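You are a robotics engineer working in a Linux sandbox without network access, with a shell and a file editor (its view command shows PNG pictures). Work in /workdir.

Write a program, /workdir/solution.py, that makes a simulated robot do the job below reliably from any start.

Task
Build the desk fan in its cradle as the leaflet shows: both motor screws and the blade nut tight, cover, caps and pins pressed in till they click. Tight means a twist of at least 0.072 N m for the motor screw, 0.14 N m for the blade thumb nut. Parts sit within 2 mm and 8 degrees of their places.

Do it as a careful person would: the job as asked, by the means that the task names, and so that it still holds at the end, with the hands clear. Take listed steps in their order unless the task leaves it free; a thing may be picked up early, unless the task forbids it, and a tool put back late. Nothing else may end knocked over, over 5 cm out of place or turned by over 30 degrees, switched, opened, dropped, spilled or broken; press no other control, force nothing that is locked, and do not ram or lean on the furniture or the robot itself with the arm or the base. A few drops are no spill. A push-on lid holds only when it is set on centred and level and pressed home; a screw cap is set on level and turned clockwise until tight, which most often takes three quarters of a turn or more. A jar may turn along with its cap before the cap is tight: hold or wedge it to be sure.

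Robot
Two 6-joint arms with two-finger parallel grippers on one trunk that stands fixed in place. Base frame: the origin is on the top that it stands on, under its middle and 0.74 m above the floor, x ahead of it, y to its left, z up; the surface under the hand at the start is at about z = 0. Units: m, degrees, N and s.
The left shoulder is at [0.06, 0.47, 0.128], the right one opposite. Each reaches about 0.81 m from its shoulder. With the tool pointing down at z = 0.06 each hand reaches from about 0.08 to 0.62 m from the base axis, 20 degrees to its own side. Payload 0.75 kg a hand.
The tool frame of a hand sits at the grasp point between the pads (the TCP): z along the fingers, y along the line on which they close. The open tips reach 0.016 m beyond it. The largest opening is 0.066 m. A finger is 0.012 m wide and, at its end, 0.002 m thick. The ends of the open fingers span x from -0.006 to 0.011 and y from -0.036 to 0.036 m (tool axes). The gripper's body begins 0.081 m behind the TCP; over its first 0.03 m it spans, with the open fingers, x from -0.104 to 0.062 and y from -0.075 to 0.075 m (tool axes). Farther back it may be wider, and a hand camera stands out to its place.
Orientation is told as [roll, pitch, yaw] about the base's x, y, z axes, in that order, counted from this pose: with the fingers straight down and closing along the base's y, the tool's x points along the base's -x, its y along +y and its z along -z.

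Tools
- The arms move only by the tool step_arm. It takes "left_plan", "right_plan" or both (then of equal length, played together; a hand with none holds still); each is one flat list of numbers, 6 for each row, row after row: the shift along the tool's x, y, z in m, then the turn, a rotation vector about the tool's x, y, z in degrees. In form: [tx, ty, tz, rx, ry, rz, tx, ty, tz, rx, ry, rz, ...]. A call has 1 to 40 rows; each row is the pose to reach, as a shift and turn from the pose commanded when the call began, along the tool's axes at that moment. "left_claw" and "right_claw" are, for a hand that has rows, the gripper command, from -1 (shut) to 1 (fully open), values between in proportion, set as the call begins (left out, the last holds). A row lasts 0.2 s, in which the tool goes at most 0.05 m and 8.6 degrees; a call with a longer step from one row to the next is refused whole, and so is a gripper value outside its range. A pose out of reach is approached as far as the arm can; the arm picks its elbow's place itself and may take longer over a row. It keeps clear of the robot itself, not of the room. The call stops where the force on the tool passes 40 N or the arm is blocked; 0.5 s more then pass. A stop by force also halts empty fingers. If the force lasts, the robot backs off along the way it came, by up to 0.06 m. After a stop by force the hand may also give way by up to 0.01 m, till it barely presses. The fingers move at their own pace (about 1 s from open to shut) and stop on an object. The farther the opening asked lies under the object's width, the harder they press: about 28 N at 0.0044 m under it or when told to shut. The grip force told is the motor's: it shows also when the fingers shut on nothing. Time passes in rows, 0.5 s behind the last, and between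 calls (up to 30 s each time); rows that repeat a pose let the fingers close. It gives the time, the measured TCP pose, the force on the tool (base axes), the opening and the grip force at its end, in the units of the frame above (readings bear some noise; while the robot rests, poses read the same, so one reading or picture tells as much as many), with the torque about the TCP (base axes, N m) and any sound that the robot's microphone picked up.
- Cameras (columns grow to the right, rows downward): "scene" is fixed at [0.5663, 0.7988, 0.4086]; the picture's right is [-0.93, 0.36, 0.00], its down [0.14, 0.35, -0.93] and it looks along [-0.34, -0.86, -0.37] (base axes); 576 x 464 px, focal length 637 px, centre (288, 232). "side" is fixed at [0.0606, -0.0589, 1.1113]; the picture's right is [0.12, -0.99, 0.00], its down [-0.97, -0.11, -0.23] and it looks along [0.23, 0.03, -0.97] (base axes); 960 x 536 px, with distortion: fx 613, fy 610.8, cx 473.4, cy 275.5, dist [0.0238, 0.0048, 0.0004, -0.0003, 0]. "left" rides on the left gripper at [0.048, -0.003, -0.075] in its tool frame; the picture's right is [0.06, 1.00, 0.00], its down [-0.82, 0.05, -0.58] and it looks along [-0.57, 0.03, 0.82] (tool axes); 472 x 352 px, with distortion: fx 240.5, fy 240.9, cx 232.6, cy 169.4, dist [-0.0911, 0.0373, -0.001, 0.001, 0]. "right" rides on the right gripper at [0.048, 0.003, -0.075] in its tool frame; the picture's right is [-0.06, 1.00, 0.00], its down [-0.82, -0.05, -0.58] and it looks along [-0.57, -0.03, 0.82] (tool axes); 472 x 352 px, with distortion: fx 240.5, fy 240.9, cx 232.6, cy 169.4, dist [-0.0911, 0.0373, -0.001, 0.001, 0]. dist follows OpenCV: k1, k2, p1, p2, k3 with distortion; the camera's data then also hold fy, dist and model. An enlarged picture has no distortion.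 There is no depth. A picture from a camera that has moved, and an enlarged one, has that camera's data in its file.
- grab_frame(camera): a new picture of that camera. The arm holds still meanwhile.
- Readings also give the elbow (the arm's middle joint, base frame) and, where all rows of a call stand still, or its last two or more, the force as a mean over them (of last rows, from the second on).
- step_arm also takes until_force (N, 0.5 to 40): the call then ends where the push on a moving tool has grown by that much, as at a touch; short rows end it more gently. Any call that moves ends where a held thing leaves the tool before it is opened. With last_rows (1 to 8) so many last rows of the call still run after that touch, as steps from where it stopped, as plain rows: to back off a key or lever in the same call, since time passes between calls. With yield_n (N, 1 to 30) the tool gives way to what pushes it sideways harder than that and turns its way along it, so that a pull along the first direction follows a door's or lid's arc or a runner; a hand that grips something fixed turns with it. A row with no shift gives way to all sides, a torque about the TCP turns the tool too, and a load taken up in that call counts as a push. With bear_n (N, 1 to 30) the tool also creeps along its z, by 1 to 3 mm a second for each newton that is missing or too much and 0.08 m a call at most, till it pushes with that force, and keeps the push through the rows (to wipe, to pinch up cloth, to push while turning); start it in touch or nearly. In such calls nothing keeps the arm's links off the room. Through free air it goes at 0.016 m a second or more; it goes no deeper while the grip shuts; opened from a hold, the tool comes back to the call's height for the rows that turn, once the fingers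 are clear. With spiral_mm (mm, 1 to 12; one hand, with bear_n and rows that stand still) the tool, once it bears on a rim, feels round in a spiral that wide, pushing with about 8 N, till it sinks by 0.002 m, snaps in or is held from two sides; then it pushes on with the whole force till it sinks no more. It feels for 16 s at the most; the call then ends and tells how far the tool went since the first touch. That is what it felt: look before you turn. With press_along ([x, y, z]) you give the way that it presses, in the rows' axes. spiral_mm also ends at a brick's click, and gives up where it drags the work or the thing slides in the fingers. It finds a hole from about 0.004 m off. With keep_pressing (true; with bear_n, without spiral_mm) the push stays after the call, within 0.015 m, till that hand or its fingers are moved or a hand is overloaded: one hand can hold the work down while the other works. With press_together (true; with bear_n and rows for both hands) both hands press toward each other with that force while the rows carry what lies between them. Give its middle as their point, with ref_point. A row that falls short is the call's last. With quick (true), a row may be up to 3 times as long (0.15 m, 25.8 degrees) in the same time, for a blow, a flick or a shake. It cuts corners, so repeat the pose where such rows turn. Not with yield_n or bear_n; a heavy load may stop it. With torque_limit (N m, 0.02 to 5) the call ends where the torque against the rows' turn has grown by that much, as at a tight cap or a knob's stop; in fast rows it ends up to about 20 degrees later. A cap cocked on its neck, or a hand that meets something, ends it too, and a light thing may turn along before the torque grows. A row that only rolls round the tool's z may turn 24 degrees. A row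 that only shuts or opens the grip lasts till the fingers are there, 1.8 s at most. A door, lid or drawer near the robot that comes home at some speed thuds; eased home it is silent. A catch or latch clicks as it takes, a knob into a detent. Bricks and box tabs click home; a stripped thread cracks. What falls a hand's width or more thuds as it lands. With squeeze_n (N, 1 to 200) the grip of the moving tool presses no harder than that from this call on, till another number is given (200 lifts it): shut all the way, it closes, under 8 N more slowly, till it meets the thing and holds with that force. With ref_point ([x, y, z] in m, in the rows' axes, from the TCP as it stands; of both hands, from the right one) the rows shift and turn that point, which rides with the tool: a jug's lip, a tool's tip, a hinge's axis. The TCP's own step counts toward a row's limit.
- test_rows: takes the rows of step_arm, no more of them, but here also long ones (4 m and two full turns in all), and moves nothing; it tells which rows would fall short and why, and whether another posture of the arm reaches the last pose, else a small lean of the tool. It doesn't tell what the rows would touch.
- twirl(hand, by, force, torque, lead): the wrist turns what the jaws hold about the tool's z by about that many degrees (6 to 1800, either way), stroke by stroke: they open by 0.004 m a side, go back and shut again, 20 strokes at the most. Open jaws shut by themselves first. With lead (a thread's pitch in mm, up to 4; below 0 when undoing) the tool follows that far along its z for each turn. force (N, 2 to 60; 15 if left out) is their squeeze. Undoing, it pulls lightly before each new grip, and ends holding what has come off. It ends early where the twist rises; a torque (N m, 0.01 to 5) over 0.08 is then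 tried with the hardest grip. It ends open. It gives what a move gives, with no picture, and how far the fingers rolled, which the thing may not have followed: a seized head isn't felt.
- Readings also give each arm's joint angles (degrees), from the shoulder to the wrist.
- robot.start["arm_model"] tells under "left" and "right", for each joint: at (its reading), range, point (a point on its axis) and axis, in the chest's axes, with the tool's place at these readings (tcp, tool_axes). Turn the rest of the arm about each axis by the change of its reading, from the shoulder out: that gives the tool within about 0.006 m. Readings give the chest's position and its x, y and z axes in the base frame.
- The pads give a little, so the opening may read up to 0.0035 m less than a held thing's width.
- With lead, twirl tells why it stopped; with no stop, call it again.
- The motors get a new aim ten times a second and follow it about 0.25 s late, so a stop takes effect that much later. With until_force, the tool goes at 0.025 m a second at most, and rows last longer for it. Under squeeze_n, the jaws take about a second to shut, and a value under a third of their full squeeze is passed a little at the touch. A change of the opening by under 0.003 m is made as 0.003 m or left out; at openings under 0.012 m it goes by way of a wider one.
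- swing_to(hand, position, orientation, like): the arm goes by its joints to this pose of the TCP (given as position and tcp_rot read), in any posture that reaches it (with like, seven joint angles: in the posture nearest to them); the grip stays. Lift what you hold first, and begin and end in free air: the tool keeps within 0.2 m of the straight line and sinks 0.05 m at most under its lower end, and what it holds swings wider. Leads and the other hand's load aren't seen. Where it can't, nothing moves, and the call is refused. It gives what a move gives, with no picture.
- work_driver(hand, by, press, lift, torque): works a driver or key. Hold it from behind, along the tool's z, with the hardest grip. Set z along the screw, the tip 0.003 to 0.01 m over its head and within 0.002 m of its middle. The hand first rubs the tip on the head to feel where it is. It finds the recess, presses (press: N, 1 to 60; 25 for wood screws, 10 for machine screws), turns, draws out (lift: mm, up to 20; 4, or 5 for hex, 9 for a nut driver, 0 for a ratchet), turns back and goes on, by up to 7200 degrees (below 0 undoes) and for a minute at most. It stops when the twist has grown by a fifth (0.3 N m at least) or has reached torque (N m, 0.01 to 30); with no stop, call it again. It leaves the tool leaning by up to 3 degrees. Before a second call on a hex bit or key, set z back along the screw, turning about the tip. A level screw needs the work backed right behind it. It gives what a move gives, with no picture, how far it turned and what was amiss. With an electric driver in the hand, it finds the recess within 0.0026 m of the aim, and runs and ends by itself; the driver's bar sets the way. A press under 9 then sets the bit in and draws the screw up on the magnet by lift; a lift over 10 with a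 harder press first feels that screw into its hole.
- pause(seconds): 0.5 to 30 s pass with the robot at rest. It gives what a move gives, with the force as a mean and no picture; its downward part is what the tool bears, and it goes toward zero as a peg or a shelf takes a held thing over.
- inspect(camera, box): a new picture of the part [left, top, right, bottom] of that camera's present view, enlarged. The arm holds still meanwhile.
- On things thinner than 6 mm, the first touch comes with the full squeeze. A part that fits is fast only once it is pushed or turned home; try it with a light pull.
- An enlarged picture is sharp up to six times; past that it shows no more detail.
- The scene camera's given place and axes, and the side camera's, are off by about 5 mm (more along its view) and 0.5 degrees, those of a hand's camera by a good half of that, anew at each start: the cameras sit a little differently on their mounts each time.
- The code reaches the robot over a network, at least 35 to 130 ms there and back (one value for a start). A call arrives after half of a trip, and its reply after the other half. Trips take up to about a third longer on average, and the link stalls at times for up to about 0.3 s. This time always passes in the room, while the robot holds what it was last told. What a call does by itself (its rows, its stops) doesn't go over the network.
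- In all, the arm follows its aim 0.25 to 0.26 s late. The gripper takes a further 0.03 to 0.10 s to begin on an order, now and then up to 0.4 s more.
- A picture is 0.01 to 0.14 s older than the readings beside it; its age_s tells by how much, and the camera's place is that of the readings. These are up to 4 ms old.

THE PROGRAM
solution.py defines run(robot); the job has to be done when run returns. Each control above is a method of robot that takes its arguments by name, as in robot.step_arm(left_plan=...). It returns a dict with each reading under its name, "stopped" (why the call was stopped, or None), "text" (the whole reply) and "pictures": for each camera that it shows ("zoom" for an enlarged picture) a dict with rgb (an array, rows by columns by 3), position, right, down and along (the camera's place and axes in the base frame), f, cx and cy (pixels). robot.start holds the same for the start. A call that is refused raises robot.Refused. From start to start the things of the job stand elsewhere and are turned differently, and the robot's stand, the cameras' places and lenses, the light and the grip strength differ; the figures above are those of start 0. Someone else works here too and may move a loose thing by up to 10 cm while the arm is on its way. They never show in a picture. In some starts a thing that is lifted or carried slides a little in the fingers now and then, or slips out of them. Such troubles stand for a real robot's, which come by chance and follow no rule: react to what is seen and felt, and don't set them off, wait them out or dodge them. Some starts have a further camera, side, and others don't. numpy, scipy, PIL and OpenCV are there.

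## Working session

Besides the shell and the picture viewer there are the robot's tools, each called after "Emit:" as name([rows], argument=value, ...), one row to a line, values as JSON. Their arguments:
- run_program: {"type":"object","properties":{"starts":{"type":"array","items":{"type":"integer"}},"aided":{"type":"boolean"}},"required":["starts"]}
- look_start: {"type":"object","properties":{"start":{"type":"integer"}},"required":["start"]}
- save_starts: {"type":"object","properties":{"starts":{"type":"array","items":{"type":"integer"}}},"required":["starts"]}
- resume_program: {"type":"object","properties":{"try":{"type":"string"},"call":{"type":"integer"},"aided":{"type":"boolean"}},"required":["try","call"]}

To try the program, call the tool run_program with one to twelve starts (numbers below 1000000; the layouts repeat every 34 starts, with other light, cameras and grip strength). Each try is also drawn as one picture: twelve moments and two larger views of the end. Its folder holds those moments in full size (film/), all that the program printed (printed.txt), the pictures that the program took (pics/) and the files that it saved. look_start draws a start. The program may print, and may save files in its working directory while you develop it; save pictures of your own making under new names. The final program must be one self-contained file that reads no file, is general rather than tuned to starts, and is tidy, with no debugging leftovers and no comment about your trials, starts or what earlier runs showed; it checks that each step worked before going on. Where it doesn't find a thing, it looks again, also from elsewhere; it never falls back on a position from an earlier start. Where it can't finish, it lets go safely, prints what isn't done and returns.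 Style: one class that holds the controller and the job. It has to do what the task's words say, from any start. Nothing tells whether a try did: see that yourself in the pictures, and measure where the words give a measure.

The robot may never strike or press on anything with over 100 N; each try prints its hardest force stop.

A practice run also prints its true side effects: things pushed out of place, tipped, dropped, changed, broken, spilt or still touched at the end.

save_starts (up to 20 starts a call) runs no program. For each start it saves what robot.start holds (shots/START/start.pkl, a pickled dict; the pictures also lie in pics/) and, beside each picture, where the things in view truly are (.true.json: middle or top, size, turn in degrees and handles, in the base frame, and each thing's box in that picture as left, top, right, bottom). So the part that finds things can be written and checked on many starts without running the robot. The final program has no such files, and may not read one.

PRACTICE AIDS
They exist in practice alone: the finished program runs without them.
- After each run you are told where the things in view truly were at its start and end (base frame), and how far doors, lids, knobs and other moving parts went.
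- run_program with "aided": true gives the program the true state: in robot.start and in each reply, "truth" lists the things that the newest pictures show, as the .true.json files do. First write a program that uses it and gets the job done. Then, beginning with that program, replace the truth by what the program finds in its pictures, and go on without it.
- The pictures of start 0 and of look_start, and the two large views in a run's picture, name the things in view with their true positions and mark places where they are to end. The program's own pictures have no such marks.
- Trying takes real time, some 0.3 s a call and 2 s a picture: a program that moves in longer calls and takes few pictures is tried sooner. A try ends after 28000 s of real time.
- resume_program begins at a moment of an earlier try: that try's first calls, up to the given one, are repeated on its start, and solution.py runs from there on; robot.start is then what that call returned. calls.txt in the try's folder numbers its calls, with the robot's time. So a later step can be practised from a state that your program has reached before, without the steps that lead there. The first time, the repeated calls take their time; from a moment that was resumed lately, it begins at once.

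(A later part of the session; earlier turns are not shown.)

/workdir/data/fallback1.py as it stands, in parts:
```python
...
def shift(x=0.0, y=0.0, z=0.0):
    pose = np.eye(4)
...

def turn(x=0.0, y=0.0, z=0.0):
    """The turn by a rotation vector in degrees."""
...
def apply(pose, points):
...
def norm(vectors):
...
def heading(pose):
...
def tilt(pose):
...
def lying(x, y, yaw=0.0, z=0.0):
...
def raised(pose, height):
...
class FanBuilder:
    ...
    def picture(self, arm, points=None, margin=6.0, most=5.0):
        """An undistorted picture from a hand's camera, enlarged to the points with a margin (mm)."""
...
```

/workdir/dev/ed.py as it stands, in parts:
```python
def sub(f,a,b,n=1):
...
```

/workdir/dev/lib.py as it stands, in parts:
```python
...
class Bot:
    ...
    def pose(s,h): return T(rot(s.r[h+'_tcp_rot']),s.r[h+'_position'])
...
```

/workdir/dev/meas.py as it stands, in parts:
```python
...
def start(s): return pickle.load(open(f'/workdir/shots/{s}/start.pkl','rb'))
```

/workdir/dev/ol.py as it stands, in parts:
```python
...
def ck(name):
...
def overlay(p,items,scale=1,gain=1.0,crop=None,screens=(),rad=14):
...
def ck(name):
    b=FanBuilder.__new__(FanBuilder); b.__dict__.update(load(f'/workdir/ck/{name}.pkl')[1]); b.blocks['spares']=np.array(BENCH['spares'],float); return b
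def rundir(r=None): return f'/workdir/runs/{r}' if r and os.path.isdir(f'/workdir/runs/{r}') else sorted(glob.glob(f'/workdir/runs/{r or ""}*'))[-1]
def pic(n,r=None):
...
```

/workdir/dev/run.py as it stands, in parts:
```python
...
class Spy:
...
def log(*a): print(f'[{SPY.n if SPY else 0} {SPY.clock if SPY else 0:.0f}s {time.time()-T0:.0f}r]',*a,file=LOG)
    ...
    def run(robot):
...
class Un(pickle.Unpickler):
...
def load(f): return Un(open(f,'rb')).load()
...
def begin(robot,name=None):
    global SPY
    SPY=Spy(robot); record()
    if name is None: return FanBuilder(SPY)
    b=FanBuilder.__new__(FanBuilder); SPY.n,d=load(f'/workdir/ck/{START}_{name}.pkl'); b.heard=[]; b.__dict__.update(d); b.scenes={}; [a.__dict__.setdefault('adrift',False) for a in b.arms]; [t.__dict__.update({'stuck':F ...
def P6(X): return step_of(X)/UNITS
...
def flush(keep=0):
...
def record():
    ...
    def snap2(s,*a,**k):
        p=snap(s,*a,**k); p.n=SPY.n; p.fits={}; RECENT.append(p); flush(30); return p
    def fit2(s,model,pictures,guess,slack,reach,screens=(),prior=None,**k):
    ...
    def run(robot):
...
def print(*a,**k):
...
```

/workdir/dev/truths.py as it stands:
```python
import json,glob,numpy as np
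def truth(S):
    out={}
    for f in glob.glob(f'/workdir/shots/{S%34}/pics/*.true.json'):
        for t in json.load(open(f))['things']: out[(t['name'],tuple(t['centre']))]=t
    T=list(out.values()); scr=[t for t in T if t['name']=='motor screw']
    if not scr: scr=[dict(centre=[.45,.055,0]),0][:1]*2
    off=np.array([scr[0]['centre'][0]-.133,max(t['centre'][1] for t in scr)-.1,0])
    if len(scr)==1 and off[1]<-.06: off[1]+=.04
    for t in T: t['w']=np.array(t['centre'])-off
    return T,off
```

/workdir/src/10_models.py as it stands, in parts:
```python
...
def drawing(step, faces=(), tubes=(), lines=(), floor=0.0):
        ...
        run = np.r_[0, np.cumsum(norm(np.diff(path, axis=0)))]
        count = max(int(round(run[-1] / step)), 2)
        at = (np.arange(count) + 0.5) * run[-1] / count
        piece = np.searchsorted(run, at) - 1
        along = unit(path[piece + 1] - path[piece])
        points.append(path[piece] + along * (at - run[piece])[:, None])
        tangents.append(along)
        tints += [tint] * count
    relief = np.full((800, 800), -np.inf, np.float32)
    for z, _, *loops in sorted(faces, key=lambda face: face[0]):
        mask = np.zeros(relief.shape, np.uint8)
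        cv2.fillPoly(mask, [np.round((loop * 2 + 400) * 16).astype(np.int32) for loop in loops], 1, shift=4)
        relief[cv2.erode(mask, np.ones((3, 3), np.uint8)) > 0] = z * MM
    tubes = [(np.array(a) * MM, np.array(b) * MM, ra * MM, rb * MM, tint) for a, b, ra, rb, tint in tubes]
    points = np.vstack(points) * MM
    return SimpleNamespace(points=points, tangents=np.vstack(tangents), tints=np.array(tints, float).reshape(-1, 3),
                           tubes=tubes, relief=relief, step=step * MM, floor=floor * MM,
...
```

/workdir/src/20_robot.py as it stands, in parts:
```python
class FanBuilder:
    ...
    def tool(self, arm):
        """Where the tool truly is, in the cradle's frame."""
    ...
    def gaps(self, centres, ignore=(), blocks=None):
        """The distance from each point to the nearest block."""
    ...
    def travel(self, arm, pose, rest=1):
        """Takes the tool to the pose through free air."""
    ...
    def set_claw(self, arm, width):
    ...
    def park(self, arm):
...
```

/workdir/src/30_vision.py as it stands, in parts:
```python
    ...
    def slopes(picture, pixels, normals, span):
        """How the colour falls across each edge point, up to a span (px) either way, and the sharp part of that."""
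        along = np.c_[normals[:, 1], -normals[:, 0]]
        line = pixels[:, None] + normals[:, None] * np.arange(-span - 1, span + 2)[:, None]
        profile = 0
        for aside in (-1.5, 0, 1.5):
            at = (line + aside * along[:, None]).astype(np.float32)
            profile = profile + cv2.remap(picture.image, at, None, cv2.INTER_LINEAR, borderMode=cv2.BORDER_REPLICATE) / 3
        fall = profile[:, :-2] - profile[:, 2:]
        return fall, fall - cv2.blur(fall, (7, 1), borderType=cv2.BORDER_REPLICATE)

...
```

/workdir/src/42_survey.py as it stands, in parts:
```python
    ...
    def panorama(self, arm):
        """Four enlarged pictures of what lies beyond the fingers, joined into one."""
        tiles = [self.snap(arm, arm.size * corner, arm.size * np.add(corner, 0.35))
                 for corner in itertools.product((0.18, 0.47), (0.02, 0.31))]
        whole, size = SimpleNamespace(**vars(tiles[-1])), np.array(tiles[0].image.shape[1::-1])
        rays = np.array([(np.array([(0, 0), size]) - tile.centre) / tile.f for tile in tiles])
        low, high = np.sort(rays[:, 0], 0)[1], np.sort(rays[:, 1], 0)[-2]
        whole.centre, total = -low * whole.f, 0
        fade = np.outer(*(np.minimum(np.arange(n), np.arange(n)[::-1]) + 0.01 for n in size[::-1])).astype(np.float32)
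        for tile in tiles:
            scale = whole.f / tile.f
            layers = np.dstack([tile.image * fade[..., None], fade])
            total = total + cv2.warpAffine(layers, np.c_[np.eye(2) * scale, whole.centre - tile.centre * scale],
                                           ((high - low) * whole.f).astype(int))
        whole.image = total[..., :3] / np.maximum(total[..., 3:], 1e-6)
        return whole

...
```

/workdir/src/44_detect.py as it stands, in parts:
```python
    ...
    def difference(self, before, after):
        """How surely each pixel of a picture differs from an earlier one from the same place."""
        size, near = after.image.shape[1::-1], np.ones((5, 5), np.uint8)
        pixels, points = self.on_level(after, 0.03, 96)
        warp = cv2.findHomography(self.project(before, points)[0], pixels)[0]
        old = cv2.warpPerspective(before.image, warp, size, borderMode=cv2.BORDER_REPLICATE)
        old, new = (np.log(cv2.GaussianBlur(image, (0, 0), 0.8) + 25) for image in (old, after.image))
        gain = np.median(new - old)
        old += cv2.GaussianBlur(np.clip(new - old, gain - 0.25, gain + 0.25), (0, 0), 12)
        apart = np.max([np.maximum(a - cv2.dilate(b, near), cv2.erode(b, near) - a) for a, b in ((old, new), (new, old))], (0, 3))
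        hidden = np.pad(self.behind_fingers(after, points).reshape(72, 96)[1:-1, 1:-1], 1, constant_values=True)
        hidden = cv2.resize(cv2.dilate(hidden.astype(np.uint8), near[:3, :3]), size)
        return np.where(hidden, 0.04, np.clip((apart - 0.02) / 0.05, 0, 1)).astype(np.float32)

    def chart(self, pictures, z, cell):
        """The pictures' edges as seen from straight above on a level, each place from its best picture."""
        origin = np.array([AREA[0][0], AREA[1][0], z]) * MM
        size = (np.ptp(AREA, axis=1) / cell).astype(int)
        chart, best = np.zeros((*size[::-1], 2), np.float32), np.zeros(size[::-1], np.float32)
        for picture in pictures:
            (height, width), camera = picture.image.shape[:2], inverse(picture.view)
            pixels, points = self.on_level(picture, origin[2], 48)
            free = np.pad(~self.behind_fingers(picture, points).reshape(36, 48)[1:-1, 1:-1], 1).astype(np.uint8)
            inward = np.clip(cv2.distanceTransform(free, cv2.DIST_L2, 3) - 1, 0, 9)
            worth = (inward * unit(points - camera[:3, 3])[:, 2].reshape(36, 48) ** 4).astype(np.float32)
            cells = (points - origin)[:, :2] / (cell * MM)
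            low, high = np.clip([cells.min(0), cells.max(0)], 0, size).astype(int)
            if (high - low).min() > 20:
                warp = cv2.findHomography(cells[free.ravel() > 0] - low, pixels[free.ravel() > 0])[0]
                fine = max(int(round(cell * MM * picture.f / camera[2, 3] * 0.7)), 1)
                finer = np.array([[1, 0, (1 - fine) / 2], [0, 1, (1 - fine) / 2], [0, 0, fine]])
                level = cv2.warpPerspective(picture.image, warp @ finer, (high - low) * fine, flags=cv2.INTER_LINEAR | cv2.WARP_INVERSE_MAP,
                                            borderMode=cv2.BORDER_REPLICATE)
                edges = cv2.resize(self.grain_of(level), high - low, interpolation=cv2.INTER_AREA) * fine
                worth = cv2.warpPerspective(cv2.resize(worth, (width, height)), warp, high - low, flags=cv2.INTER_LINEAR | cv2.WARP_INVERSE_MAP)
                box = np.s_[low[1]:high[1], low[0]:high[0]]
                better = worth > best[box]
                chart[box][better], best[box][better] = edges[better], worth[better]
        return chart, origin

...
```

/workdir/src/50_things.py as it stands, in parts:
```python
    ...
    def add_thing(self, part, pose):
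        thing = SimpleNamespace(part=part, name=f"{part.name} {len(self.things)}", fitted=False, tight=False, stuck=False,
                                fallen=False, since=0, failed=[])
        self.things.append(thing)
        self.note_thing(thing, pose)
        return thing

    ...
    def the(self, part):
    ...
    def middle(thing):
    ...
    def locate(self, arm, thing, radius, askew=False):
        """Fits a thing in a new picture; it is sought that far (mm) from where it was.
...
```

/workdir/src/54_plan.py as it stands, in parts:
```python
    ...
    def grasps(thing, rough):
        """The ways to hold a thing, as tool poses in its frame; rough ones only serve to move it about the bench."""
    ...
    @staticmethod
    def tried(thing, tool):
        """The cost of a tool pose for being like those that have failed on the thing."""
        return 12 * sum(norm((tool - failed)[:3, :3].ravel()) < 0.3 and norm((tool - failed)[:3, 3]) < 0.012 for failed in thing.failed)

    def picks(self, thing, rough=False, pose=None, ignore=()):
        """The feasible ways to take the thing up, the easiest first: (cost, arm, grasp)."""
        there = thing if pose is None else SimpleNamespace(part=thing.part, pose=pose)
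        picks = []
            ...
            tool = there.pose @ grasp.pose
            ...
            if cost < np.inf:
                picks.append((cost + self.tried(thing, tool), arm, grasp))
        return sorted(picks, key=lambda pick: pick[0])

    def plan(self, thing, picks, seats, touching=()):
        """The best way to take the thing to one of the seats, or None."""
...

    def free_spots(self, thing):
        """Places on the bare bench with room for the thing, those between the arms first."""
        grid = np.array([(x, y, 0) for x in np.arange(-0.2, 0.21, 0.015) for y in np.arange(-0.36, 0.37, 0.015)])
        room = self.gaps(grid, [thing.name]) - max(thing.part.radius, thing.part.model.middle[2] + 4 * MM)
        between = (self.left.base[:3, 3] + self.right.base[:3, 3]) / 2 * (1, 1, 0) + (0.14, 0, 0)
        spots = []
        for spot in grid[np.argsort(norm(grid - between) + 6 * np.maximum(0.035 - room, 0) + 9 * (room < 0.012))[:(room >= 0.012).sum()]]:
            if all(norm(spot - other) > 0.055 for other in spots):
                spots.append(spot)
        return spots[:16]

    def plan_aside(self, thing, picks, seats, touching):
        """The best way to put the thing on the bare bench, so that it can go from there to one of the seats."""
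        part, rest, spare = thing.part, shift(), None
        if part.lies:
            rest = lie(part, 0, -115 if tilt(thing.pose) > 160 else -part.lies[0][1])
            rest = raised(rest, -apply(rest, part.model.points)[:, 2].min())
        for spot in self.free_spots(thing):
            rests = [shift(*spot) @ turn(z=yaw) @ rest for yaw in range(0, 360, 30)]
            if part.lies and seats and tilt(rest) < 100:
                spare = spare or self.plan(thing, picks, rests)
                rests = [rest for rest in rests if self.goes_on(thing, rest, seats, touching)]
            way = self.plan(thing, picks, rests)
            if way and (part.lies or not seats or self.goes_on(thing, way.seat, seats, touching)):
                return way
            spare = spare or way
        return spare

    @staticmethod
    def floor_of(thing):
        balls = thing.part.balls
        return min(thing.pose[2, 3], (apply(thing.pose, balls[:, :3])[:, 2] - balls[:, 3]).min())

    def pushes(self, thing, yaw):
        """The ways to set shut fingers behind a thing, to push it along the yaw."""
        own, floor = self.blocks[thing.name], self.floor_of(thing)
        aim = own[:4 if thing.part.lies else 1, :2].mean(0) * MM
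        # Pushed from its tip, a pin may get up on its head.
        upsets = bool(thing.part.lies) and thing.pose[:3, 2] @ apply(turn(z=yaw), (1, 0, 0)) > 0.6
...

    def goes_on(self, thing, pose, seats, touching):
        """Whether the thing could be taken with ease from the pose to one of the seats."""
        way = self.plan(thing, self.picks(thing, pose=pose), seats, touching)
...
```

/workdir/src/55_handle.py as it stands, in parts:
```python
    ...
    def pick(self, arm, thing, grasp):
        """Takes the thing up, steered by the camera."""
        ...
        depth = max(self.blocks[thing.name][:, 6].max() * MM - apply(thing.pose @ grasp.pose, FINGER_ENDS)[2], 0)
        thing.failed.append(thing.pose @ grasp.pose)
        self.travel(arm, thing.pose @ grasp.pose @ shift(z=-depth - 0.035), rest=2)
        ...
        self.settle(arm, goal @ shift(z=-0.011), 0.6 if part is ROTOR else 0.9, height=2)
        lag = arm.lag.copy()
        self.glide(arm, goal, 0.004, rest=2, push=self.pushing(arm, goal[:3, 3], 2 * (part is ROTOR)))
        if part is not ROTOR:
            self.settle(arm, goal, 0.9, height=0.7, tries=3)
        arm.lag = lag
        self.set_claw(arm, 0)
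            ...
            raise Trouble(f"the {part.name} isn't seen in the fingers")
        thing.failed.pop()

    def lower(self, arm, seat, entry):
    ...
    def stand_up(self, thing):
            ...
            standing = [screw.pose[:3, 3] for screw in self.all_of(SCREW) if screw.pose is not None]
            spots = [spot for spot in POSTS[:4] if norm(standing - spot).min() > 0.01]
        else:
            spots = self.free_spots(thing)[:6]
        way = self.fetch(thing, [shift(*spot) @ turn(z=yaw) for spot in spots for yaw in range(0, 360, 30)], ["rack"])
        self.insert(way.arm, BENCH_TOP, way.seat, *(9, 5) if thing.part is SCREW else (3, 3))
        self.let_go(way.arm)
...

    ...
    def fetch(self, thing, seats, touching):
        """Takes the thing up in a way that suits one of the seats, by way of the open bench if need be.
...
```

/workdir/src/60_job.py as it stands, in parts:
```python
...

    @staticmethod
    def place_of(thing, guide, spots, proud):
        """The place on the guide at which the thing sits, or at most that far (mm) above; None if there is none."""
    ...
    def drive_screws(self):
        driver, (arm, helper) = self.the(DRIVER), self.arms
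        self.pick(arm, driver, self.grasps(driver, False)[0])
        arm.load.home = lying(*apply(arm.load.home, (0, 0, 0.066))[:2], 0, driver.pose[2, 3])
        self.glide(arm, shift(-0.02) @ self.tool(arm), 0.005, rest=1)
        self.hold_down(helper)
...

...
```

```bash
cd /workdir/dev; cat > _e.py <<'E'
from ed import *
sub('src/10_models.py',"relief = np.full((800, 800), -np.inf, np.float32)","relief = np.full((800, 800), -np.inf, np.float16)")
sub('src/42_survey.py',"whole.image = total[..., :3] / np.maximum(total[..., 3:], 1e-6)","whole.image = np.round(total[..., :3] / np.maximum(total[..., 3:], 1e-6)).astype(np.uint8)")
f='src/44_detect.py'
sub(f,"old, new = (np.log(cv2.GaussianBlur(image, (0, 0), 0.8) + 25) for image in (old, after.image))","old, new = (np.log(cv2.GaussianBlur(np.float32(image), (0, 0), 0.8) + 25) for image in (old, after.image))")
sub(f,"""                level = cv2.warpPerspective(picture.image, warp @ finer, (high - low) * fine, flags=cv2.INTER_LINEAR | cv2.WARP_INVERSE_MAP,
                                            borderMode=cv2.BORDER_REPLICATE)
""","""                level = cv2.warpPerspective(np.float32(picture.image), warp @ finer, (high - low) * fine, flags=flags,
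                                            borderMode=cv2.BORDER_REPLICATE)
""")
sub(f,"warp, high - low, flags=cv2.INTER_LINEAR | cv2.WARP_INVERSE_MAP)","warp, high - low, flags=flags)")
sub(f,"        size = (np.ptp(AREA, axis=1) / cell).astype(int)\n","        size, flags = (np.ptp(AREA, axis=1) / cell).astype(int), cv2.INTER_LINEAR | cv2.WARP_INVERSE_MAP\n")
sub('src/30_vision.py',"profile = profile + cv2.remap(picture.image, at, None, cv2.INTER_LINEAR, borderMode=cv2.BORDER_REPLICATE) / 3",
 "profile = profile + cv2.remap(picture.image, at, None, cv2.INTER_LINEAR, borderMode=cv2.BORDER_REPLICATE) / np.float32(3)")
sub('dev/run.py',"flush(30)","flush(12)")
# settle
sub('src/20_robot.py',"""        lag = arm.lag.copy()
        for attempt in range(tries + 1):
            miss = (apply(self.tool(arm), point) - apply(pose, point)) / MM
            if attempt > 2 and norm(miss) > 6:
""","""        lag, far = arm.lag.copy(), 0
        for attempt in range(tries + 1):
            miss = (apply(self.tool(arm), point) - apply(pose, point)) / MM
            far = far + 1 if norm(miss) > 6 else 0
            if far > 3 or far and attempt == tries:
""")
f='src/55_handle.py'
sub(f,"        thing.failed.pop()\n","")
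sub(f,"thing.failed.append","thing.tried.append",0)
sub('src/50_things.py',"failed=[]","tried=[]")
sub('src/54_plan.py','''    def tried(thing, tool):
        """The cost of a tool pose for being like those that have failed on the thing."""
        return 12 * sum(norm((tool - failed)[:3, :3].ravel()) < 0.3 and norm((tool - failed)[:3, 3]) < 0.012 for failed in thing.failed)''',
'''    def stale(thing, tool):
        """The cost of a tool pose for being like those that were tried on the thing before."""
        return 12 * sum(norm((tool - old)[:3, :3].ravel()) < 0.3 and norm((tool - old)[:3, 3]) < 0.012 for old in thing.tried)''')
sub('src/54_plan.py',"self.tried(","self.stale(",0)
sub('dev/run.py',"{'stuck':False,","{'tried':[],'stuck':False,")
sub('dev/ol.py',"b.blocks['spares']=np.array(BENCH['spares'],float); return b","b.blocks['spares']=np.array(BENCH['spares'],float); [t.__dict__.setdefault('tried',[]) for t in b.things]; return b")
f='src/60_job.py'
sub(f,"""        self.pick(arm, driver, self.grasps(driver, False)[0])
        arm.load.home = lying(*apply(arm.load.home, (0, 0, 0.066))[:2], 0, driver.pose[2, 3])
""","""        grasp = self.grasps(driver, False)[0]
        self.park(helper)
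        self.set_claw(arm, grasp.opening)
        self.travel(arm, driver.pose @ grasp.pose @ shift(z=-0.105), rest=2)
        self.locate(arm, driver, 14, True)
        self.pick(arm, driver, grasp)
        arm.load.home = lying(*apply(arm.load.home, (0, 0, 0.066))[:2], heading(driver.pose), driver.pose[2, 3])
""")
f='src/54_plan.py'
between(f,"    def free_spots","    @staticmethod\n    def floor_of",'''    def free_spots(self, thing):
        """Places on the bare bench with room for the thing, those between the arms first."""
        part = thing.part
        grid = np.array([(x, y, 0) for x in np.arange(-0.2, 0.21, 0.015) for y in np.arange(-0.36, 0.37, 0.015)])
        half = part.blocks[0, 4] * MM if part.fold in (1, 2) else max(part.radius, part.model.middle[2] + 4 * MM)
        room = self.gaps(grid, [thing.name]) - half
        between = (self.left.base[:3, 3] + self.right.base[:3, 3]) / 2 * (1, 1, 0) + (0.14, 0, 0)
        grid, costs = grid[room > 0.012], (norm(grid - between) + 6 * np.maximum(0.035 - room, 0))[room > 0.012]
        spots = []
        for spot in grid[np.argsort(costs)]:
            if all(norm(spot - other) > 0.045 for other in spots):
                spots.append(spot)
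        return spots[:24]

    def rests(self, thing, spot, attitude):
        """The thing's poses at a spot on the bench, turned all ways, that keep clear of the other things."""
        balls, poses = thing.part.balls, [shift(*spot) @ turn(z=yaw) @ attitude for yaw in range(0, 360, 30)]
        return [pose for pose in poses if (self.gaps(apply(pose, balls[:, :3]), [thing.name]) - balls[:, 3]).min() > 7 * MM]

    def plan_aside(self, thing, picks, seats, touching):
        """The best way to put the thing on the bare bench, so that it can go from there to one of the seats."""
        part, attitude, best = thing.part, shift(), (np.inf, None)
        if part.lies:
            attitude = lie(part, 0, -115 if tilt(thing.pose) > 160 else -part.lies[0][1])
            attitude = raised(attitude, -apply(attitude, part.model.points)[:, 2].min())
        for spot in self.free_spots(thing):
            ways = [self.plan(thing, picks, [rest]) for rest in self.rests(thing, spot, attitude)]
            for way in sorted(filter(None, ways), key=lambda way: way.cost):
                if not seats or tilt(attitude) > 100:
                    return way
                onward = self.plan(thing, self.picks(thing, pose=way.seat), seats, touching)
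                cost = onward.cost if onward else 100 + norm(spot[:2] - seats[0][:2, 3])
                if cost < 17:
                    return way
                best = min(best, (cost, way), key=lambda item: item[0])
        return best[1]

''')
between(f,"\n    def goes_on",None,"")
sub('src/55_handle.py','''            spots = [spot for spot in POSTS[:4] if norm(standing - spot).min() > 0.01]
        else:
            spots = self.free_spots(thing)[:6]
        way = self.fetch(thing, [shift(*spot) @ turn(z=yaw) for spot in spots for yaw in range(0, 360, 30)], ["rack"])
''','''            seats = [shift(*spot) @ turn(z=yaw) for spot in POSTS[:4] if norm(standing - spot).min() > 0.01
                     for yaw in range(0, 360, 30)]
        else:
            seats = [rest for spot in self.free_spots(thing)[:6] for rest in self.rests(thing, spot, shift())]
        way = self.fetch(thing, seats, ["rack"])
''')
E
python3 _e.py; ./py <<'E'
b=ck('34_nut'); t=b.the(BATTERY); h=b.the(HOUSING)
seats=[h.pose@shift(-.029,-.072,.0385)@turn(z=y) for y in (0,180)]
fan=[o.name for o in b.things if o.fitted]+['plate','brackets']
t0=time.time(); w=b.plan_aside(t,b.picks(t,True),seats,fan); print(time.time()-t0,w.cost,w.arm.name,P6(w.seat)); o=b.plan(t,b.picks(t,pose=w.seat),seats,fan); print(o and o.cost)
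print(np.array(b.free_spots(t))[:,:2].T/MM)
b=ck('57_screws'); p=pic(465,'078_start57'); d=b.the(DRIVER); b.close_up=lambda *a:p
print(b.locate(b.left,d,14,True),P6(d.pose)); cv2.imwrite('/workdir/v/a.png',overlay(p,[(DRIVER.model,d.pose)],rad=28))
E
```

```text
0.5165162086486816 0.9373113616084787 left [-125.  165.    0.    0.    0.   30.]
1.2489436028135568
[[-125.  -80. -200. -125.  -35. -125.  -80. -170.   10.  -35. -200. -125.   10.   55.  -80. -170. -125. -200.  -35.  -35.   55.   10. -125.  -80.]
 [ 165.  165.  165.   90.  165.  210.  210.  210.  165.  210.   60.  255.  210.  165.  255.  255.  -75.  -60.  255. -165.  210.  255.  300.  300.]]
True [ -6.2  425.24   7.4   -0.65   1.44 -23.39]
```

View /workdir/v/a.png

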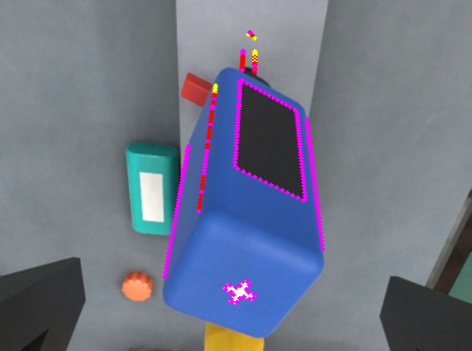

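```bash
cd /workdir/dev; ./py <<'E'
from truths import truth
for S in range(24):
    T,off=truth(S); print(S,[{k:v for k,v in t.items() if k not in('name','box','w','size')} for t in T if 'way bar' in t['name']])
import json
print(set(t['name'] for S in range(24) for t in truth(S)[0]))
ims=[]
for S in range(24):
    st=pickle.load(open(f'/workdir/shots/{S}/start.pkl','rb')); im=st['pictures']['scene']['rgb'][:,:,::-1]; ims.append(cv2.putText(cv2.resize(im,(288,232),interpolation=cv2.INTER_AREA),str(S),(5,20),0,.7,(0,0,255),2))
cv2.imwrite('/workdir/v/a.png',np.vstack([np.hstack(ims[i:i+6]) for i in range(0,24,6)]))
E
```

```text
0 []
1 [{'centre': [0.312, 0.374, 0.108], 'moves': 'slides', 'axis': [0.0, -1.0, -0.01], 'now': 0.005, 'shut_open': [-0.005, 0.005]}]
2 []
3 []
4 []
5 []
6 []
7 []
8 []
9 []
10 []
11 []
12 []
13 []
14 []
15 []
16 []
17 []
18 []
19 []
20 []
21 []
22 []
23 []
{'eared motor', 'speed wheel cap', 'way bar (green end pushed in: it drives in; red: o', 'blade thumb nut', 'motor screw', 'speed board', 'battery pack', 'front guard', 'electric cross screwdriver', 'push pin', 'battery cover', 'desk fan housing', 'hub cap', 'fan rotor'}
```

View /workdir/v/a.png

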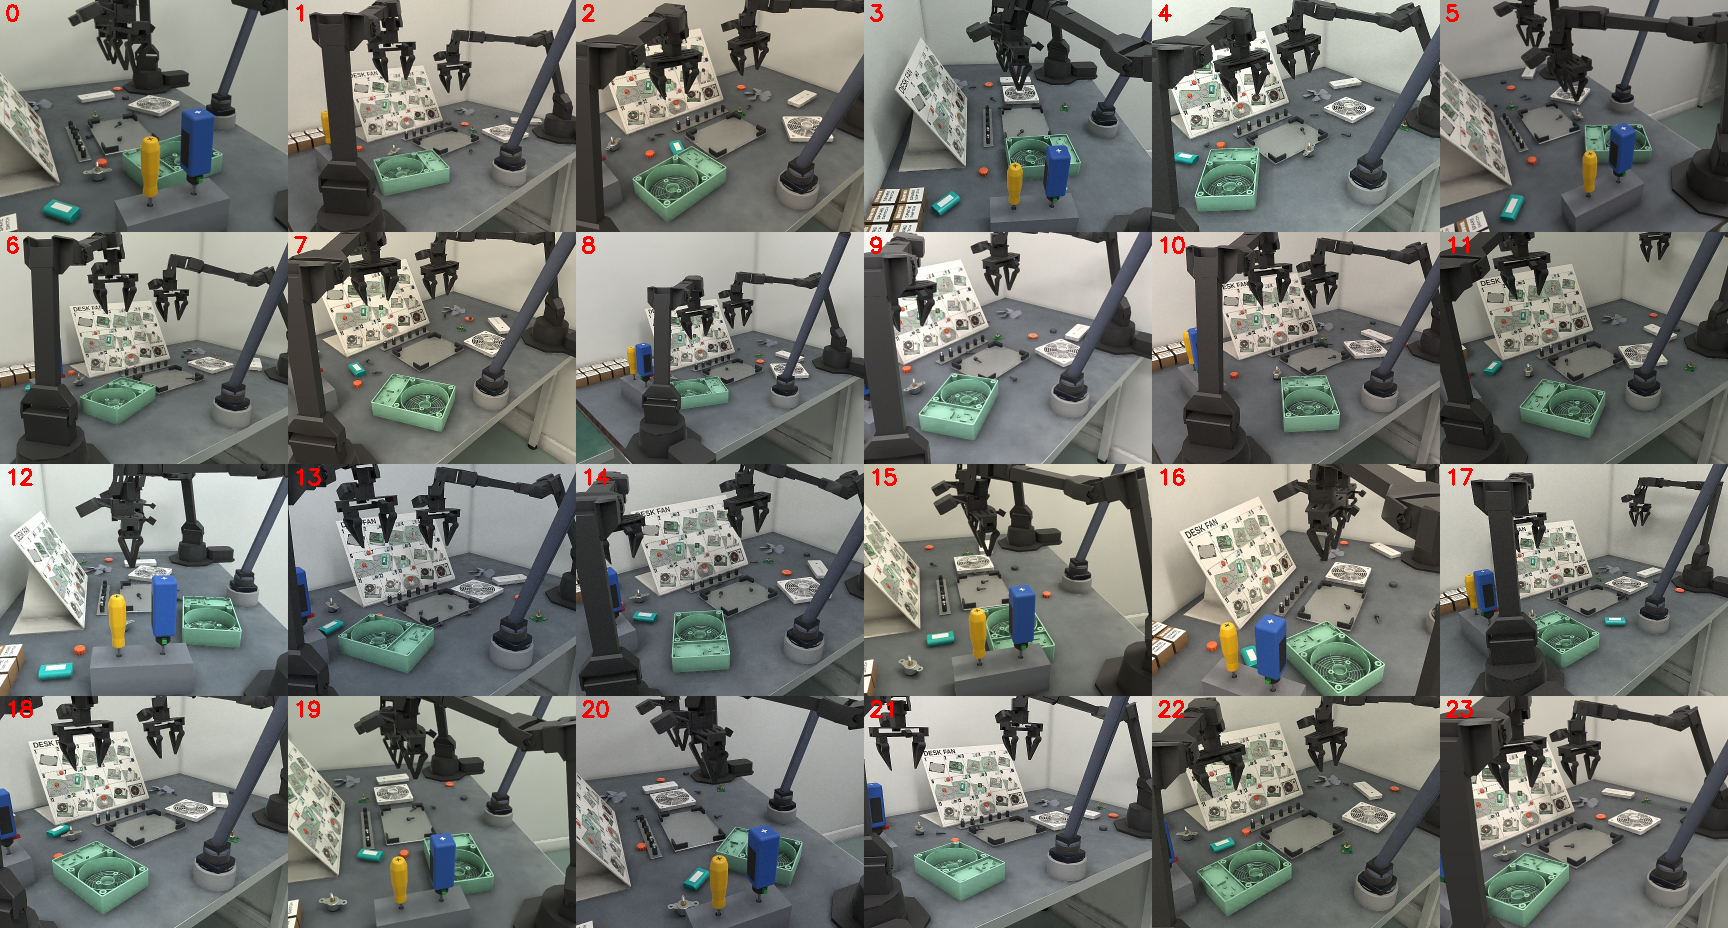

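Emit:
run_program(starts=[34,57,52,56,54,43,45], aided=true)

```text
start 34: the program ran to its end; ended at 1979 s after 1389 calls; force stops 0; side effects: none; picture: runs/079_start34/film.png
truly, at the start (base frame, m): desk fan housing middle [0.263, 0.192, 0.024], turned 101.0 degrees; eared motor middle [0.438, 0.16, 0.023], turned -11.0 degrees; fan rotor middle [0.535, -0.416, 0.005], turned 44.0 degrees; battery pack middle [0.534, 0.258, 0.009], turned 134.0 degrees; speed board middle [0.357, -0.207, 0.014], turned 14.0 degrees; front guard middle [0.133, -0.223, 0.014], turned 123.0 degrees; motor screw middle [0.45, 0.055, 0.03], turned 0.0 degrees; motor screw middle [0.45, 0.015, 0.03], turned 0.0 degrees; push pin middle [0.408, -0.069, 0.005], turned 146.0 degrees; push pin middle [0.311, -0.096, 0.013], turned -54.0 degrees; push pin middle [0.332, -0.003, 0.013], turned 149.0 degrees; push pin middle [0.439, -0.101, 0.011], turned -13.0 degrees; blade thumb nut middle [0.415, 0.104, 0.007], turned -22.0 degrees; battery cover middle [0.306, -0.406, 0.01], turned 6.0 degrees; speed wheel cap middle [0.198, -0.36, 0.007], turned 158.0 degrees; hub cap middle [0.194, -0.487, 0.005], turned 43.0 degrees
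truly, at the end (base frame, m): desk fan housing middle [0.317, -0.044, 0.032], turned 0.0 degrees; eared motor middle [0.317, -0.016, 0.034], turned 179.0 degrees; fan rotor middle [0.316, -0.015, 0.043], turned -45.0 degrees; battery pack middle [0.289, -0.116, 0.055], turned -180.0 degrees; speed board middle [0.355, -0.117, 0.064], turned 0.0 degrees; front guard middle [0.317, -0.015, 0.063], turned 90.0 degrees; motor screw middle [0.343, -0.015, 0.028], turned 65.0 degrees; motor screw middle [0.291, -0.015, 0.028], turned 53.0 degrees; push pin middle [0.259, -0.073, 0.06], turned 60.0 degrees; push pin middle [0.375, -0.073, 0.06], turned -133.0 degrees; push pin middle [0.259, 0.043, 0.06], turned -46.0 degrees; push pin middle [0.375, 0.043, 0.06], turned -23.0 degrees; blade thumb nut middle [0.317, -0.016, 0.055], turned 56.0 degrees; battery cover middle [0.317, -0.115, 0.059], turned 0.0 degrees; speed wheel cap middle [0.355, -0.117, 0.075], turned -142.0 degrees; hub cap middle [0.317, -0.015, 0.077], turned -1.0 degrees
079_start34 last ck ['hub:1388']

start 57: the program ran to its end; ended at 2041 s after 1372 calls; force stops 0; side effects: none; picture: runs/079_start57/film.png
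truly, at the start (base frame, m): desk fan housing middle [0.264, 0.223, 0.024], turned 14.0 degrees; eared motor middle [0.431, 0.159, 0.023], turned -113.0 degrees; fan rotor middle [0.551, -0.342, 0.005], turned -1.0 degrees; battery pack middle [0.419, 0.316, 0.009], turned -2.0 degrees; speed board middle [0.365, -0.529, 0.014], turned -148.0 degrees; front guard middle [0.279, -0.298, 0.014], turned -90.0 degrees; motor screw middle [0.45, 0.055, 0.03], turned 0.0 degrees; motor screw middle [0.45, 0.015, 0.03], turned 0.0 degrees; push pin middle [0.259, -0.189, 0.005], turned -151.0 degrees; push pin middle [0.332, -0.006, 0.013], turned -61.0 degrees; push pin middle [0.481, -0.161, 0.007], turned 71.0 degrees; push pin middle [0.355, -0.397, 0.005], turned 98.0 degrees; blade thumb nut middle [0.519, 0.293, 0.007], turned 131.0 degrees; battery cover middle [0.5, -0.512, 0.01], turned -165.0 degrees; speed wheel cap middle [0.204, -0.546, 0.007], turned -149.0 degrees; hub cap middle [0.404, -0.26, 0.005], turned 143.0 degrees
truly, at the end (base frame, m): desk fan housing middle [0.317, -0.045, 0.032], turned 0.0 degrees; eared motor middle [0.318, -0.017, 0.034], turned 179.0 degrees; fan rotor middle [0.317, -0.018, 0.043], turned 92.0 degrees; battery pack middle [0.289, -0.117, 0.055], turned 180.0 degrees; speed board middle [0.356, -0.117, 0.064], turned 0.0 degrees; front guard middle [0.318, -0.016, 0.063], turned -90.0 degrees; motor screw middle [0.291, -0.016, 0.028], turned 93.0 degrees; push pin middle [0.375, 0.042, 0.06], turned -38.0 degrees; push pin middle [0.259, 0.042, 0.06], turned -67.0 degrees; push pin middle [0.26, -0.074, 0.06], turned -158.0 degrees; push pin middle [0.376, -0.074, 0.06], turned -135.0 degrees; blade thumb nut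 middle [0.318, -0.017, 0.055], turned -166.0 degrees; battery cover middle [0.318, -0.116, 0.059], turned 0.0 degrees; speed wheel cap middle [0.356, -0.117, 0.075], turned 171.0 degrees; hub cap middle [0.318, -0.016, 0.077], turned 122.0 degrees; electric cross screwdriver middle [0.314, 0.38, 0.159], turned -23.0 degrees
1095 s: stopped in row 4 (left hand): the held thing left the tool; the commanded pose is now the measured one
079_start57 last ck ['hub:1371']

start 52: the program ran to its end; ended at 2468 s after 1515 calls; force stops 0; side effects: none; picture: runs/079_start52/film.png
truly, at the start (base frame, m): desk fan housing middle [0.171, 0.22, 0.024], turned 97.0 degrees; eared motor middle [0.407, 0.176, 0.023], turned 85.0 degrees; fan rotor middle [0.58, -0.355, 0.005], turned -40.0 degrees; battery pack middle [0.473, 0.191, 0.009], turned 108.0 degrees; speed board middle [0.097, -0.212, 0.014], turned 18.0 degrees; front guard middle [0.323, -0.27, 0.014], turned 10.0 degrees; motor screw middle [0.45, 0.055, 0.03], turned 0.0 degrees; motor screw middle [0.45, 0.015, 0.03], turned 0.0 degrees; push pin middle [0.317, -0.033, 0.013], turned -139.0 degrees; push pin middle [0.482, -0.167, 0.005], turned 147.0 degrees; push pin middle [0.549, -0.344, 0.011], turned -174.0 degrees; push pin middle [0.502, -0.365, 0.005], turned 82.0 degrees; blade thumb nut middle [0.324, 0.257, 0.007], turned -172.0 degrees; battery cover middle [0.322, -0.446, 0.01], turned 130.0 degrees; speed wheel cap middle [0.355, -0.579, 0.007], turned -13.0 degrees; hub cap middle [0.199, -0.371, 0.005], turned 81.0 degrees
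truly, at the end (base frame, m): desk fan housing middle [0.317, -0.044, 0.032], turned 0.0 degrees; eared motor middle [0.317, -0.015, 0.034], turned -1.0 degrees; fan rotor middle [0.315, -0.015, 0.043], turned -9.0 degrees; battery pack middle [0.288, -0.117, 0.055], turned -180.0 degrees; speed board middle [0.355, -0.116, 0.064], turned -180.0 degrees; front guard middle [0.317, -0.015, 0.063], turned 90.0 degrees; motor screw middle [0.343, -0.015, 0.028], turned -149.0 degrees; motor screw middle [0.291, -0.015, 0.028], turned 150.0 degrees; push pin middle [0.375, 0.043, 0.06], turned -89.0 degrees; push pin middle [0.259, 0.043, 0.06], turned -18.0 degrees; push pin middle [0.375, -0.073, 0.06], turned -91.0 degrees; push pin middle [0.259, -0.073, 0.06], turned 152.0 degrees; blade thumb nut middle [0.317, -0.015, 0.055], turned -38.0 degrees; battery cover middle [0.317, -0.115, 0.059], turned 0.0 degrees; speed wheel cap middle [0.355, -0.116, 0.075], turned -133.0 degrees; hub cap middle [0.317, -0.015, 0.077], turned 72.0 degrees
079_start52 last ck ['hub:1514']

start 56: the program ran to its end; ended at 1472 s after 956 calls; force stops 6, the hardest at 54 N; side effects: none; picture: runs/079_start56/film.png
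truly, at the start (base frame, m): desk fan housing middle [0.25, 0.211, 0.024], turned -179.0 degrees; eared motor middle [0.535, 0.244, 0.023], turned -129.0 degrees; fan rotor middle [0.562, -0.42, 0.005], turned 97.0 degrees; battery pack middle [0.424, 0.183, 0.009], turned 85.0 degrees; speed board middle [0.173, -0.096, 0.014], turned 134.0 degrees; front guard middle [0.239, -0.29, 0.014], turned 10.0 degrees; motor screw middle [0.45, 0.055, 0.03], turned 0.0 degrees; motor screw middle [0.45, 0.015, 0.03], turned 0.0 degrees; push pin middle [0.425, -0.315, 0.005], turned -127.0 degrees; push pin middle [0.23, -0.041, 0.005], turned -170.0 degrees; push pin middle [0.566, -0.321, 0.005], turned 130.0 degrees; push pin middle [0.485, -0.451, 0.005], turned -98.0 degrees; blade thumb nut middle [0.442, 0.087, 0.007], turned -65.0 degrees; battery cover middle [0.375, -0.459, 0.01], turned 158.0 degrees; speed wheel cap middle [0.166, -0.542, 0.007], turned 6.0 degrees; hub cap middle [0.315, -0.566, 0.005], turned 84.0 degrees
truly, at the end (base frame, m): desk fan housing middle [0.317, -0.045, 0.032], turned 0.0 degrees; eared motor middle [0.317, -0.016, 0.034], turned 178.0 degrees; fan rotor middle [0.316, -0.015, 0.043], turned -60.0 degrees; battery pack middle [0.288, -0.117, 0.055], turned 0.0 degrees; speed board middle [0.355, -0.116, 0.064], turned 0.0 degrees; front guard middle [0.239, -0.29, 0.014], turned 10.0 degrees; motor screw middle [0.343, -0.015, 0.028], turned 93.0 degrees; push pin middle [0.425, -0.315, 0.005], turned -127.0 degrees; push pin middle [0.23, -0.041, 0.005], turned -170.0 degrees; push pin middle [0.566, -0.321, 0.005], turned 130.0 degrees; push pin middle [0.485, -0.451, 0.005], turned -98.0 degrees; blade thumb nut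 middle [0.317, -0.016, 0.055], turned -74.0 degrees; battery cover middle [0.317, -0.115, 0.059], turned 0.0 degrees; speed wheel cap middle [0.166, -0.542, 0.007], turned 6.0 degrees; hub cap middle [0.315, -0.566, 0.005], turned 84.0 degrees; electric cross screwdriver middle [0.314, 0.379, 0.159], turned 0.0 degrees
550 s: out of the left arm's reach
1265 s: stopped in row 5 (right hand): the force on the tool passed its limit at 52 N (the readings are from after the stop); the commanded pose is now the measured one
1306 s: stopped in row 5 (right hand): the force on the tool passed its limit at 49 N (the readings are from after the stop); the commanded pose is now the measured one
1348 s: stopped in row 5 (right hand): the force on the tool passed its limit at 52 N (the readings are from after the stop); the commanded pose is now the measured one
1389 s: stopped in row 5 (right hand): the force on the tool passed its limit at 50 N (the readings are from after the stop); the commanded pose is now the measured one
1429 s: stopped in row 5 (right hand): the force on the tool passed its limit at 54 N (the readings are from after the stop); the commanded pose is now the measured one
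1472 s: stopped in row 5 (right hand): the force on the tool passed its limit at 51 N (the readings are from after the stop); the commanded pose is now the measured one
079_start56 last ck ['cover:821']
.drive(arm, self.line(arm, pose, stride), **options)
  File "/workdir/dev/run.py", line 123, in drive2
    a=s.angles(arm); drive(s,arm,path,push,rest,learn,**k)
  File "fan", line 661, in drive
    self.aim_at(arm, aims + aims[-1:] * rest, **options)
  File "fan", line 650, in aim_at
    self.send(arm, poses[1:], **options)
  File "fan", line 640, in send
    self.step(arm, np.ravel(rows).tolist(), **options)
  File "fan", line 618, in step
    self.halt(stopped)
  File "fan", line 623, in halt
    raise Trouble(reason)
run.Trouble: stopped in row 5 (right hand): the force on the tool passed its limit at 51 N (the readings are from after the stop); the commanded pose is now the measured one

start 54: the program ran to its end; ended at 1985 s after 1352 calls; force stops 0; side effects: none; picture: runs/079_start54/film.png
truly, at the start (base frame, m): desk fan housing middle [0.194, 0.187, 0.024], turned 42.0 degrees; eared motor middle [0.437, 0.285, 0.023], turned 167.0 degrees; fan rotor middle [0.527, -0.398, 0.005], turned 86.0 degrees; battery pack middle [0.381, 0.205, 0.009], turned 39.0 degrees; speed board middle [0.094, -0.307, 0.014], turned -110.0 degrees; front guard middle [0.314, -0.266, 0.014], turned 4.0 degrees; motor screw middle [0.45, 0.055, 0.03], turned 0.0 degrees; motor screw middle [0.45, 0.015, 0.03], turned 0.0 degrees; push pin middle [0.466, -0.176, 0.005], turned -45.0 degrees; push pin middle [0.199, -0.084, 0.005], turned -71.0 degrees; push pin middle [0.458, -0.261, 0.005], turned -140.0 degrees; push pin middle [0.197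, -0.314, 0.005], turned -153.0 degrees; blade thumb nut middle [0.479, 0.007, 0.007], turned 163.0 degrees; battery cover middle [0.33, -0.403, 0.01], turned 3.0 degrees; speed wheel cap middle [0.175, -0.544, 0.007], turned 141.0 degrees; hub cap middle [0.305, -0.501, 0.005], turned 177.0 degrees
truly, at the end (base frame, m): desk fan housing middle [0.318, -0.044, 0.032], turned 0.0 degrees; eared motor middle [0.318, -0.015, 0.034], turned 179.0 degrees; fan rotor middle [0.317, -0.017, 0.043], turned 76.0 degrees; battery pack middle [0.288, -0.117, 0.055], turned 0.0 degrees; speed board middle [0.355, -0.116, 0.064], turned 0.0 degrees; front guard middle [0.318, -0.015, 0.063], turned 90.0 degrees; motor screw middle [0.344, -0.015, 0.028], turned -147.0 degrees; motor screw middle [0.292, -0.015, 0.028], turned 113.0 degrees; push pin middle [0.376, -0.073, 0.06], turned -177.0 degrees; push pin middle [0.26, 0.043, 0.06], turned 131.0 degrees; push pin middle [0.26, -0.073, 0.06], turned -122.0 degrees; push pin middle [0.376, 0.043, 0.06], turned -138.0 degrees; blade thumb nut middle [0.318, -0.015, 0.055], turned -129.0 degrees; battery cover middle [0.318, -0.115, 0.059], turned 0.0 degrees; speed wheel cap middle [0.355, -0.116, 0.075], turned -58.0 degrees; hub cap middle [0.318, -0.015, 0.077], turned 115.0 degrees
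416 s: stopped in row 5 (left hand): the held thing left the tool; the commanded pose is now the measured one
509 s: the motor isn't where it was
1490 s: stopped in row 6 (right hand): the held thing left the tool; the commanded pose is now the measured one
079_start54 last ck ['hub:1351']

start 43: the program ran to its end; ended at 2037 s after 1357 calls; force stops 0; side effects: none; picture: runs/079_start43/film.png
truly, at the start (base frame, m): desk fan housing middle [0.209, 0.193, 0.024], turned -156.0 degrees; eared motor middle [0.373, 0.221, 0.023], turned 82.0 degrees; fan rotor middle [0.564, -0.453, 0.005], turned 57.0 degrees; battery pack middle [0.62, 0.205, 0.009], turned -164.0 degrees; speed board middle [0.434, -0.214, 0.014], turned 70.0 degrees; front guard middle [0.165, -0.25, 0.014], turned 78.0 degrees; motor screw middle [0.45, 0.055, 0.03], turned 0.0 degrees; push pin middle [0.419, -0.05, 0.005], turned 1.0 degrees; push pin middle [0.2, -0.01, 0.005], turned -106.0 degrees; push pin middle [0.35, -0.015, 0.013], turned 88.0 degrees; push pin middle [0.58, -0.311, 0.005], turned 116.0 degrees; blade thumb nut middle [0.492, 0.165, 0.007], turned -122.0 degrees; battery cover middle [0.204, -0.443, 0.01], turned 97.0 degrees; speed wheel cap middle [0.295, -0.403, 0.007], turned -34.0 degrees; hub cap middle [0.329, -0.306, 0.005], turned 135.0 degrees; electric cross screwdriver middle [0.312, 0.379, 0.159], turned 0.0 degrees
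truly, at the end (base frame, m): desk fan housing middle [0.317, -0.045, 0.032], turned 0.0 degrees; eared motor middle [0.317, -0.016, 0.034], turned 1.0 degrees; fan rotor middle [0.316, -0.015, 0.043], turned -72.0 degrees; battery pack middle [0.288, -0.116, 0.055], turned -180.0 degrees; speed board middle [0.355, -0.118, 0.064], turned 0.0 degrees; front guard middle [0.317, -0.016, 0.063], turned 0.0 degrees; motor screw middle [0.343, -0.016, 0.028], turned -148.0 degrees; push pin middle [0.259, -0.075, 0.06], turned 101.0 degrees; push pin middle [0.374, 0.042, 0.06], turned -41.0 degrees; push pin middle [0.375, -0.074, 0.06], turned -116.0 degrees; push pin middle [0.258, 0.041, 0.06], turned -21.0 degrees; blade thumb nut middle [0.317, -0.016, 0.055], turned 123.0 degrees; battery cover middle [0.317, -0.116, 0.059], turned 0.0 degrees; speed wheel cap middle [0.355, -0.118, 0.075], turned -55.0 degrees; hub cap middle [0.317, -0.016, 0.077], turned 74.0 degrees; electric cross screwdriver middle [0.312, 0.379, 0.159], turned 0.0 degrees
truly, parts that move: way bar (green end pushed in: it drives in; red: o slides from -5 (shut) to 5 (open) mm: 5 at the start, 5 to 5 on the way, 5 at the end; electric cross screwdriver shaft turns from 0 (shut) to 360 (open) degrees: 0 at the start, -5017.9 to 0 on the way, -5017.9 at the end
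079_start43 last ck ['hub:1356']

start 45: the program ran to its end; ended at 1918 s after 1282 calls; force stops 0; side effects: none; picture: runs/079_start45/film.png
truly, at the start (base frame, m): desk fan housing middle [0.095, 0.213, 0.024], turned 123.0 degrees; eared motor middle [0.32, 0.202, 0.023], turned -35.0 degrees; fan rotor middle [0.489, -0.34, 0.005], turned -30.0 degrees; battery pack middle [0.427, 0.284, 0.009], turned -51.0 degrees; speed board middle [0.016, -0.26, 0.014], turned 110.0 degrees; front guard middle [0.167, -0.18, 0.014], turned 153.0 degrees; motor screw middle [0.4, 0.105, 0.03], turned 0.0 degrees; motor screw middle [0.4, 0.065, 0.03], turned 0.0 degrees; push pin middle [0.45, 0.349, 0.005], turned -105.0 degrees; push pin middle [0.176, -0.068, 0.005], turned -142.0 degrees; push pin middle [0.295, 0.066, 0.013], turned 64.0 degrees; push pin middle [0.357, 0.008, 0.005], turned -165.0 degrees; blade thumb nut middle [0.458, 0.374, 0.007], turned 140.0 degrees; battery cover middle [0.254, -0.387, 0.01], turned -2.0 degrees; speed wheel cap middle [0.233, -0.478, 0.007], turned 106.0 degrees; hub cap middle [0.404, -0.523, 0.005], turned 5.0 degrees
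truly, at the end (base frame, m): desk fan housing middle [0.268, 0.006, 0.032], turned 0.0 degrees; eared motor middle [0.268, 0.034, 0.034], turned 178.0 degrees; fan rotor middle [0.267, 0.036, 0.043], turned -70.0 degrees; battery pack middle [0.238, -0.065, 0.055], turned 0.0 degrees; speed board middle [0.305, -0.066, 0.064], turned 0.0 degrees; front guard middle [0.268, 0.035, 0.063], turned -90.0 degrees; motor screw middle [0.294, 0.035, 0.028], turned -147.0 degrees; motor screw middle [0.242, 0.035, 0.028], turned -6.0 degrees; push pin middle [0.21, 0.093, 0.06], turned 70.0 degrees; push pin middle [0.326, -0.023, 0.06], turned -119.0 degrees; push pin middle [0.21, -0.023, 0.06], turned 117.0 degrees; push pin middle [0.326, 0.093, 0.06], turned 137.0 degrees; blade thumb nut middle [0.268, 0.034, 0.055], turned 13.0 degrees; battery cover middle [0.268, -0.065, 0.059], turned 0.0 degrees; speed wheel cap middle [0.305, -0.066, 0.075], turned -52.0 degrees; hub cap middle [0.268, 0.035, 0.077], turned 146.0 degrees
079_start45 last ck ['hub:1281']
```

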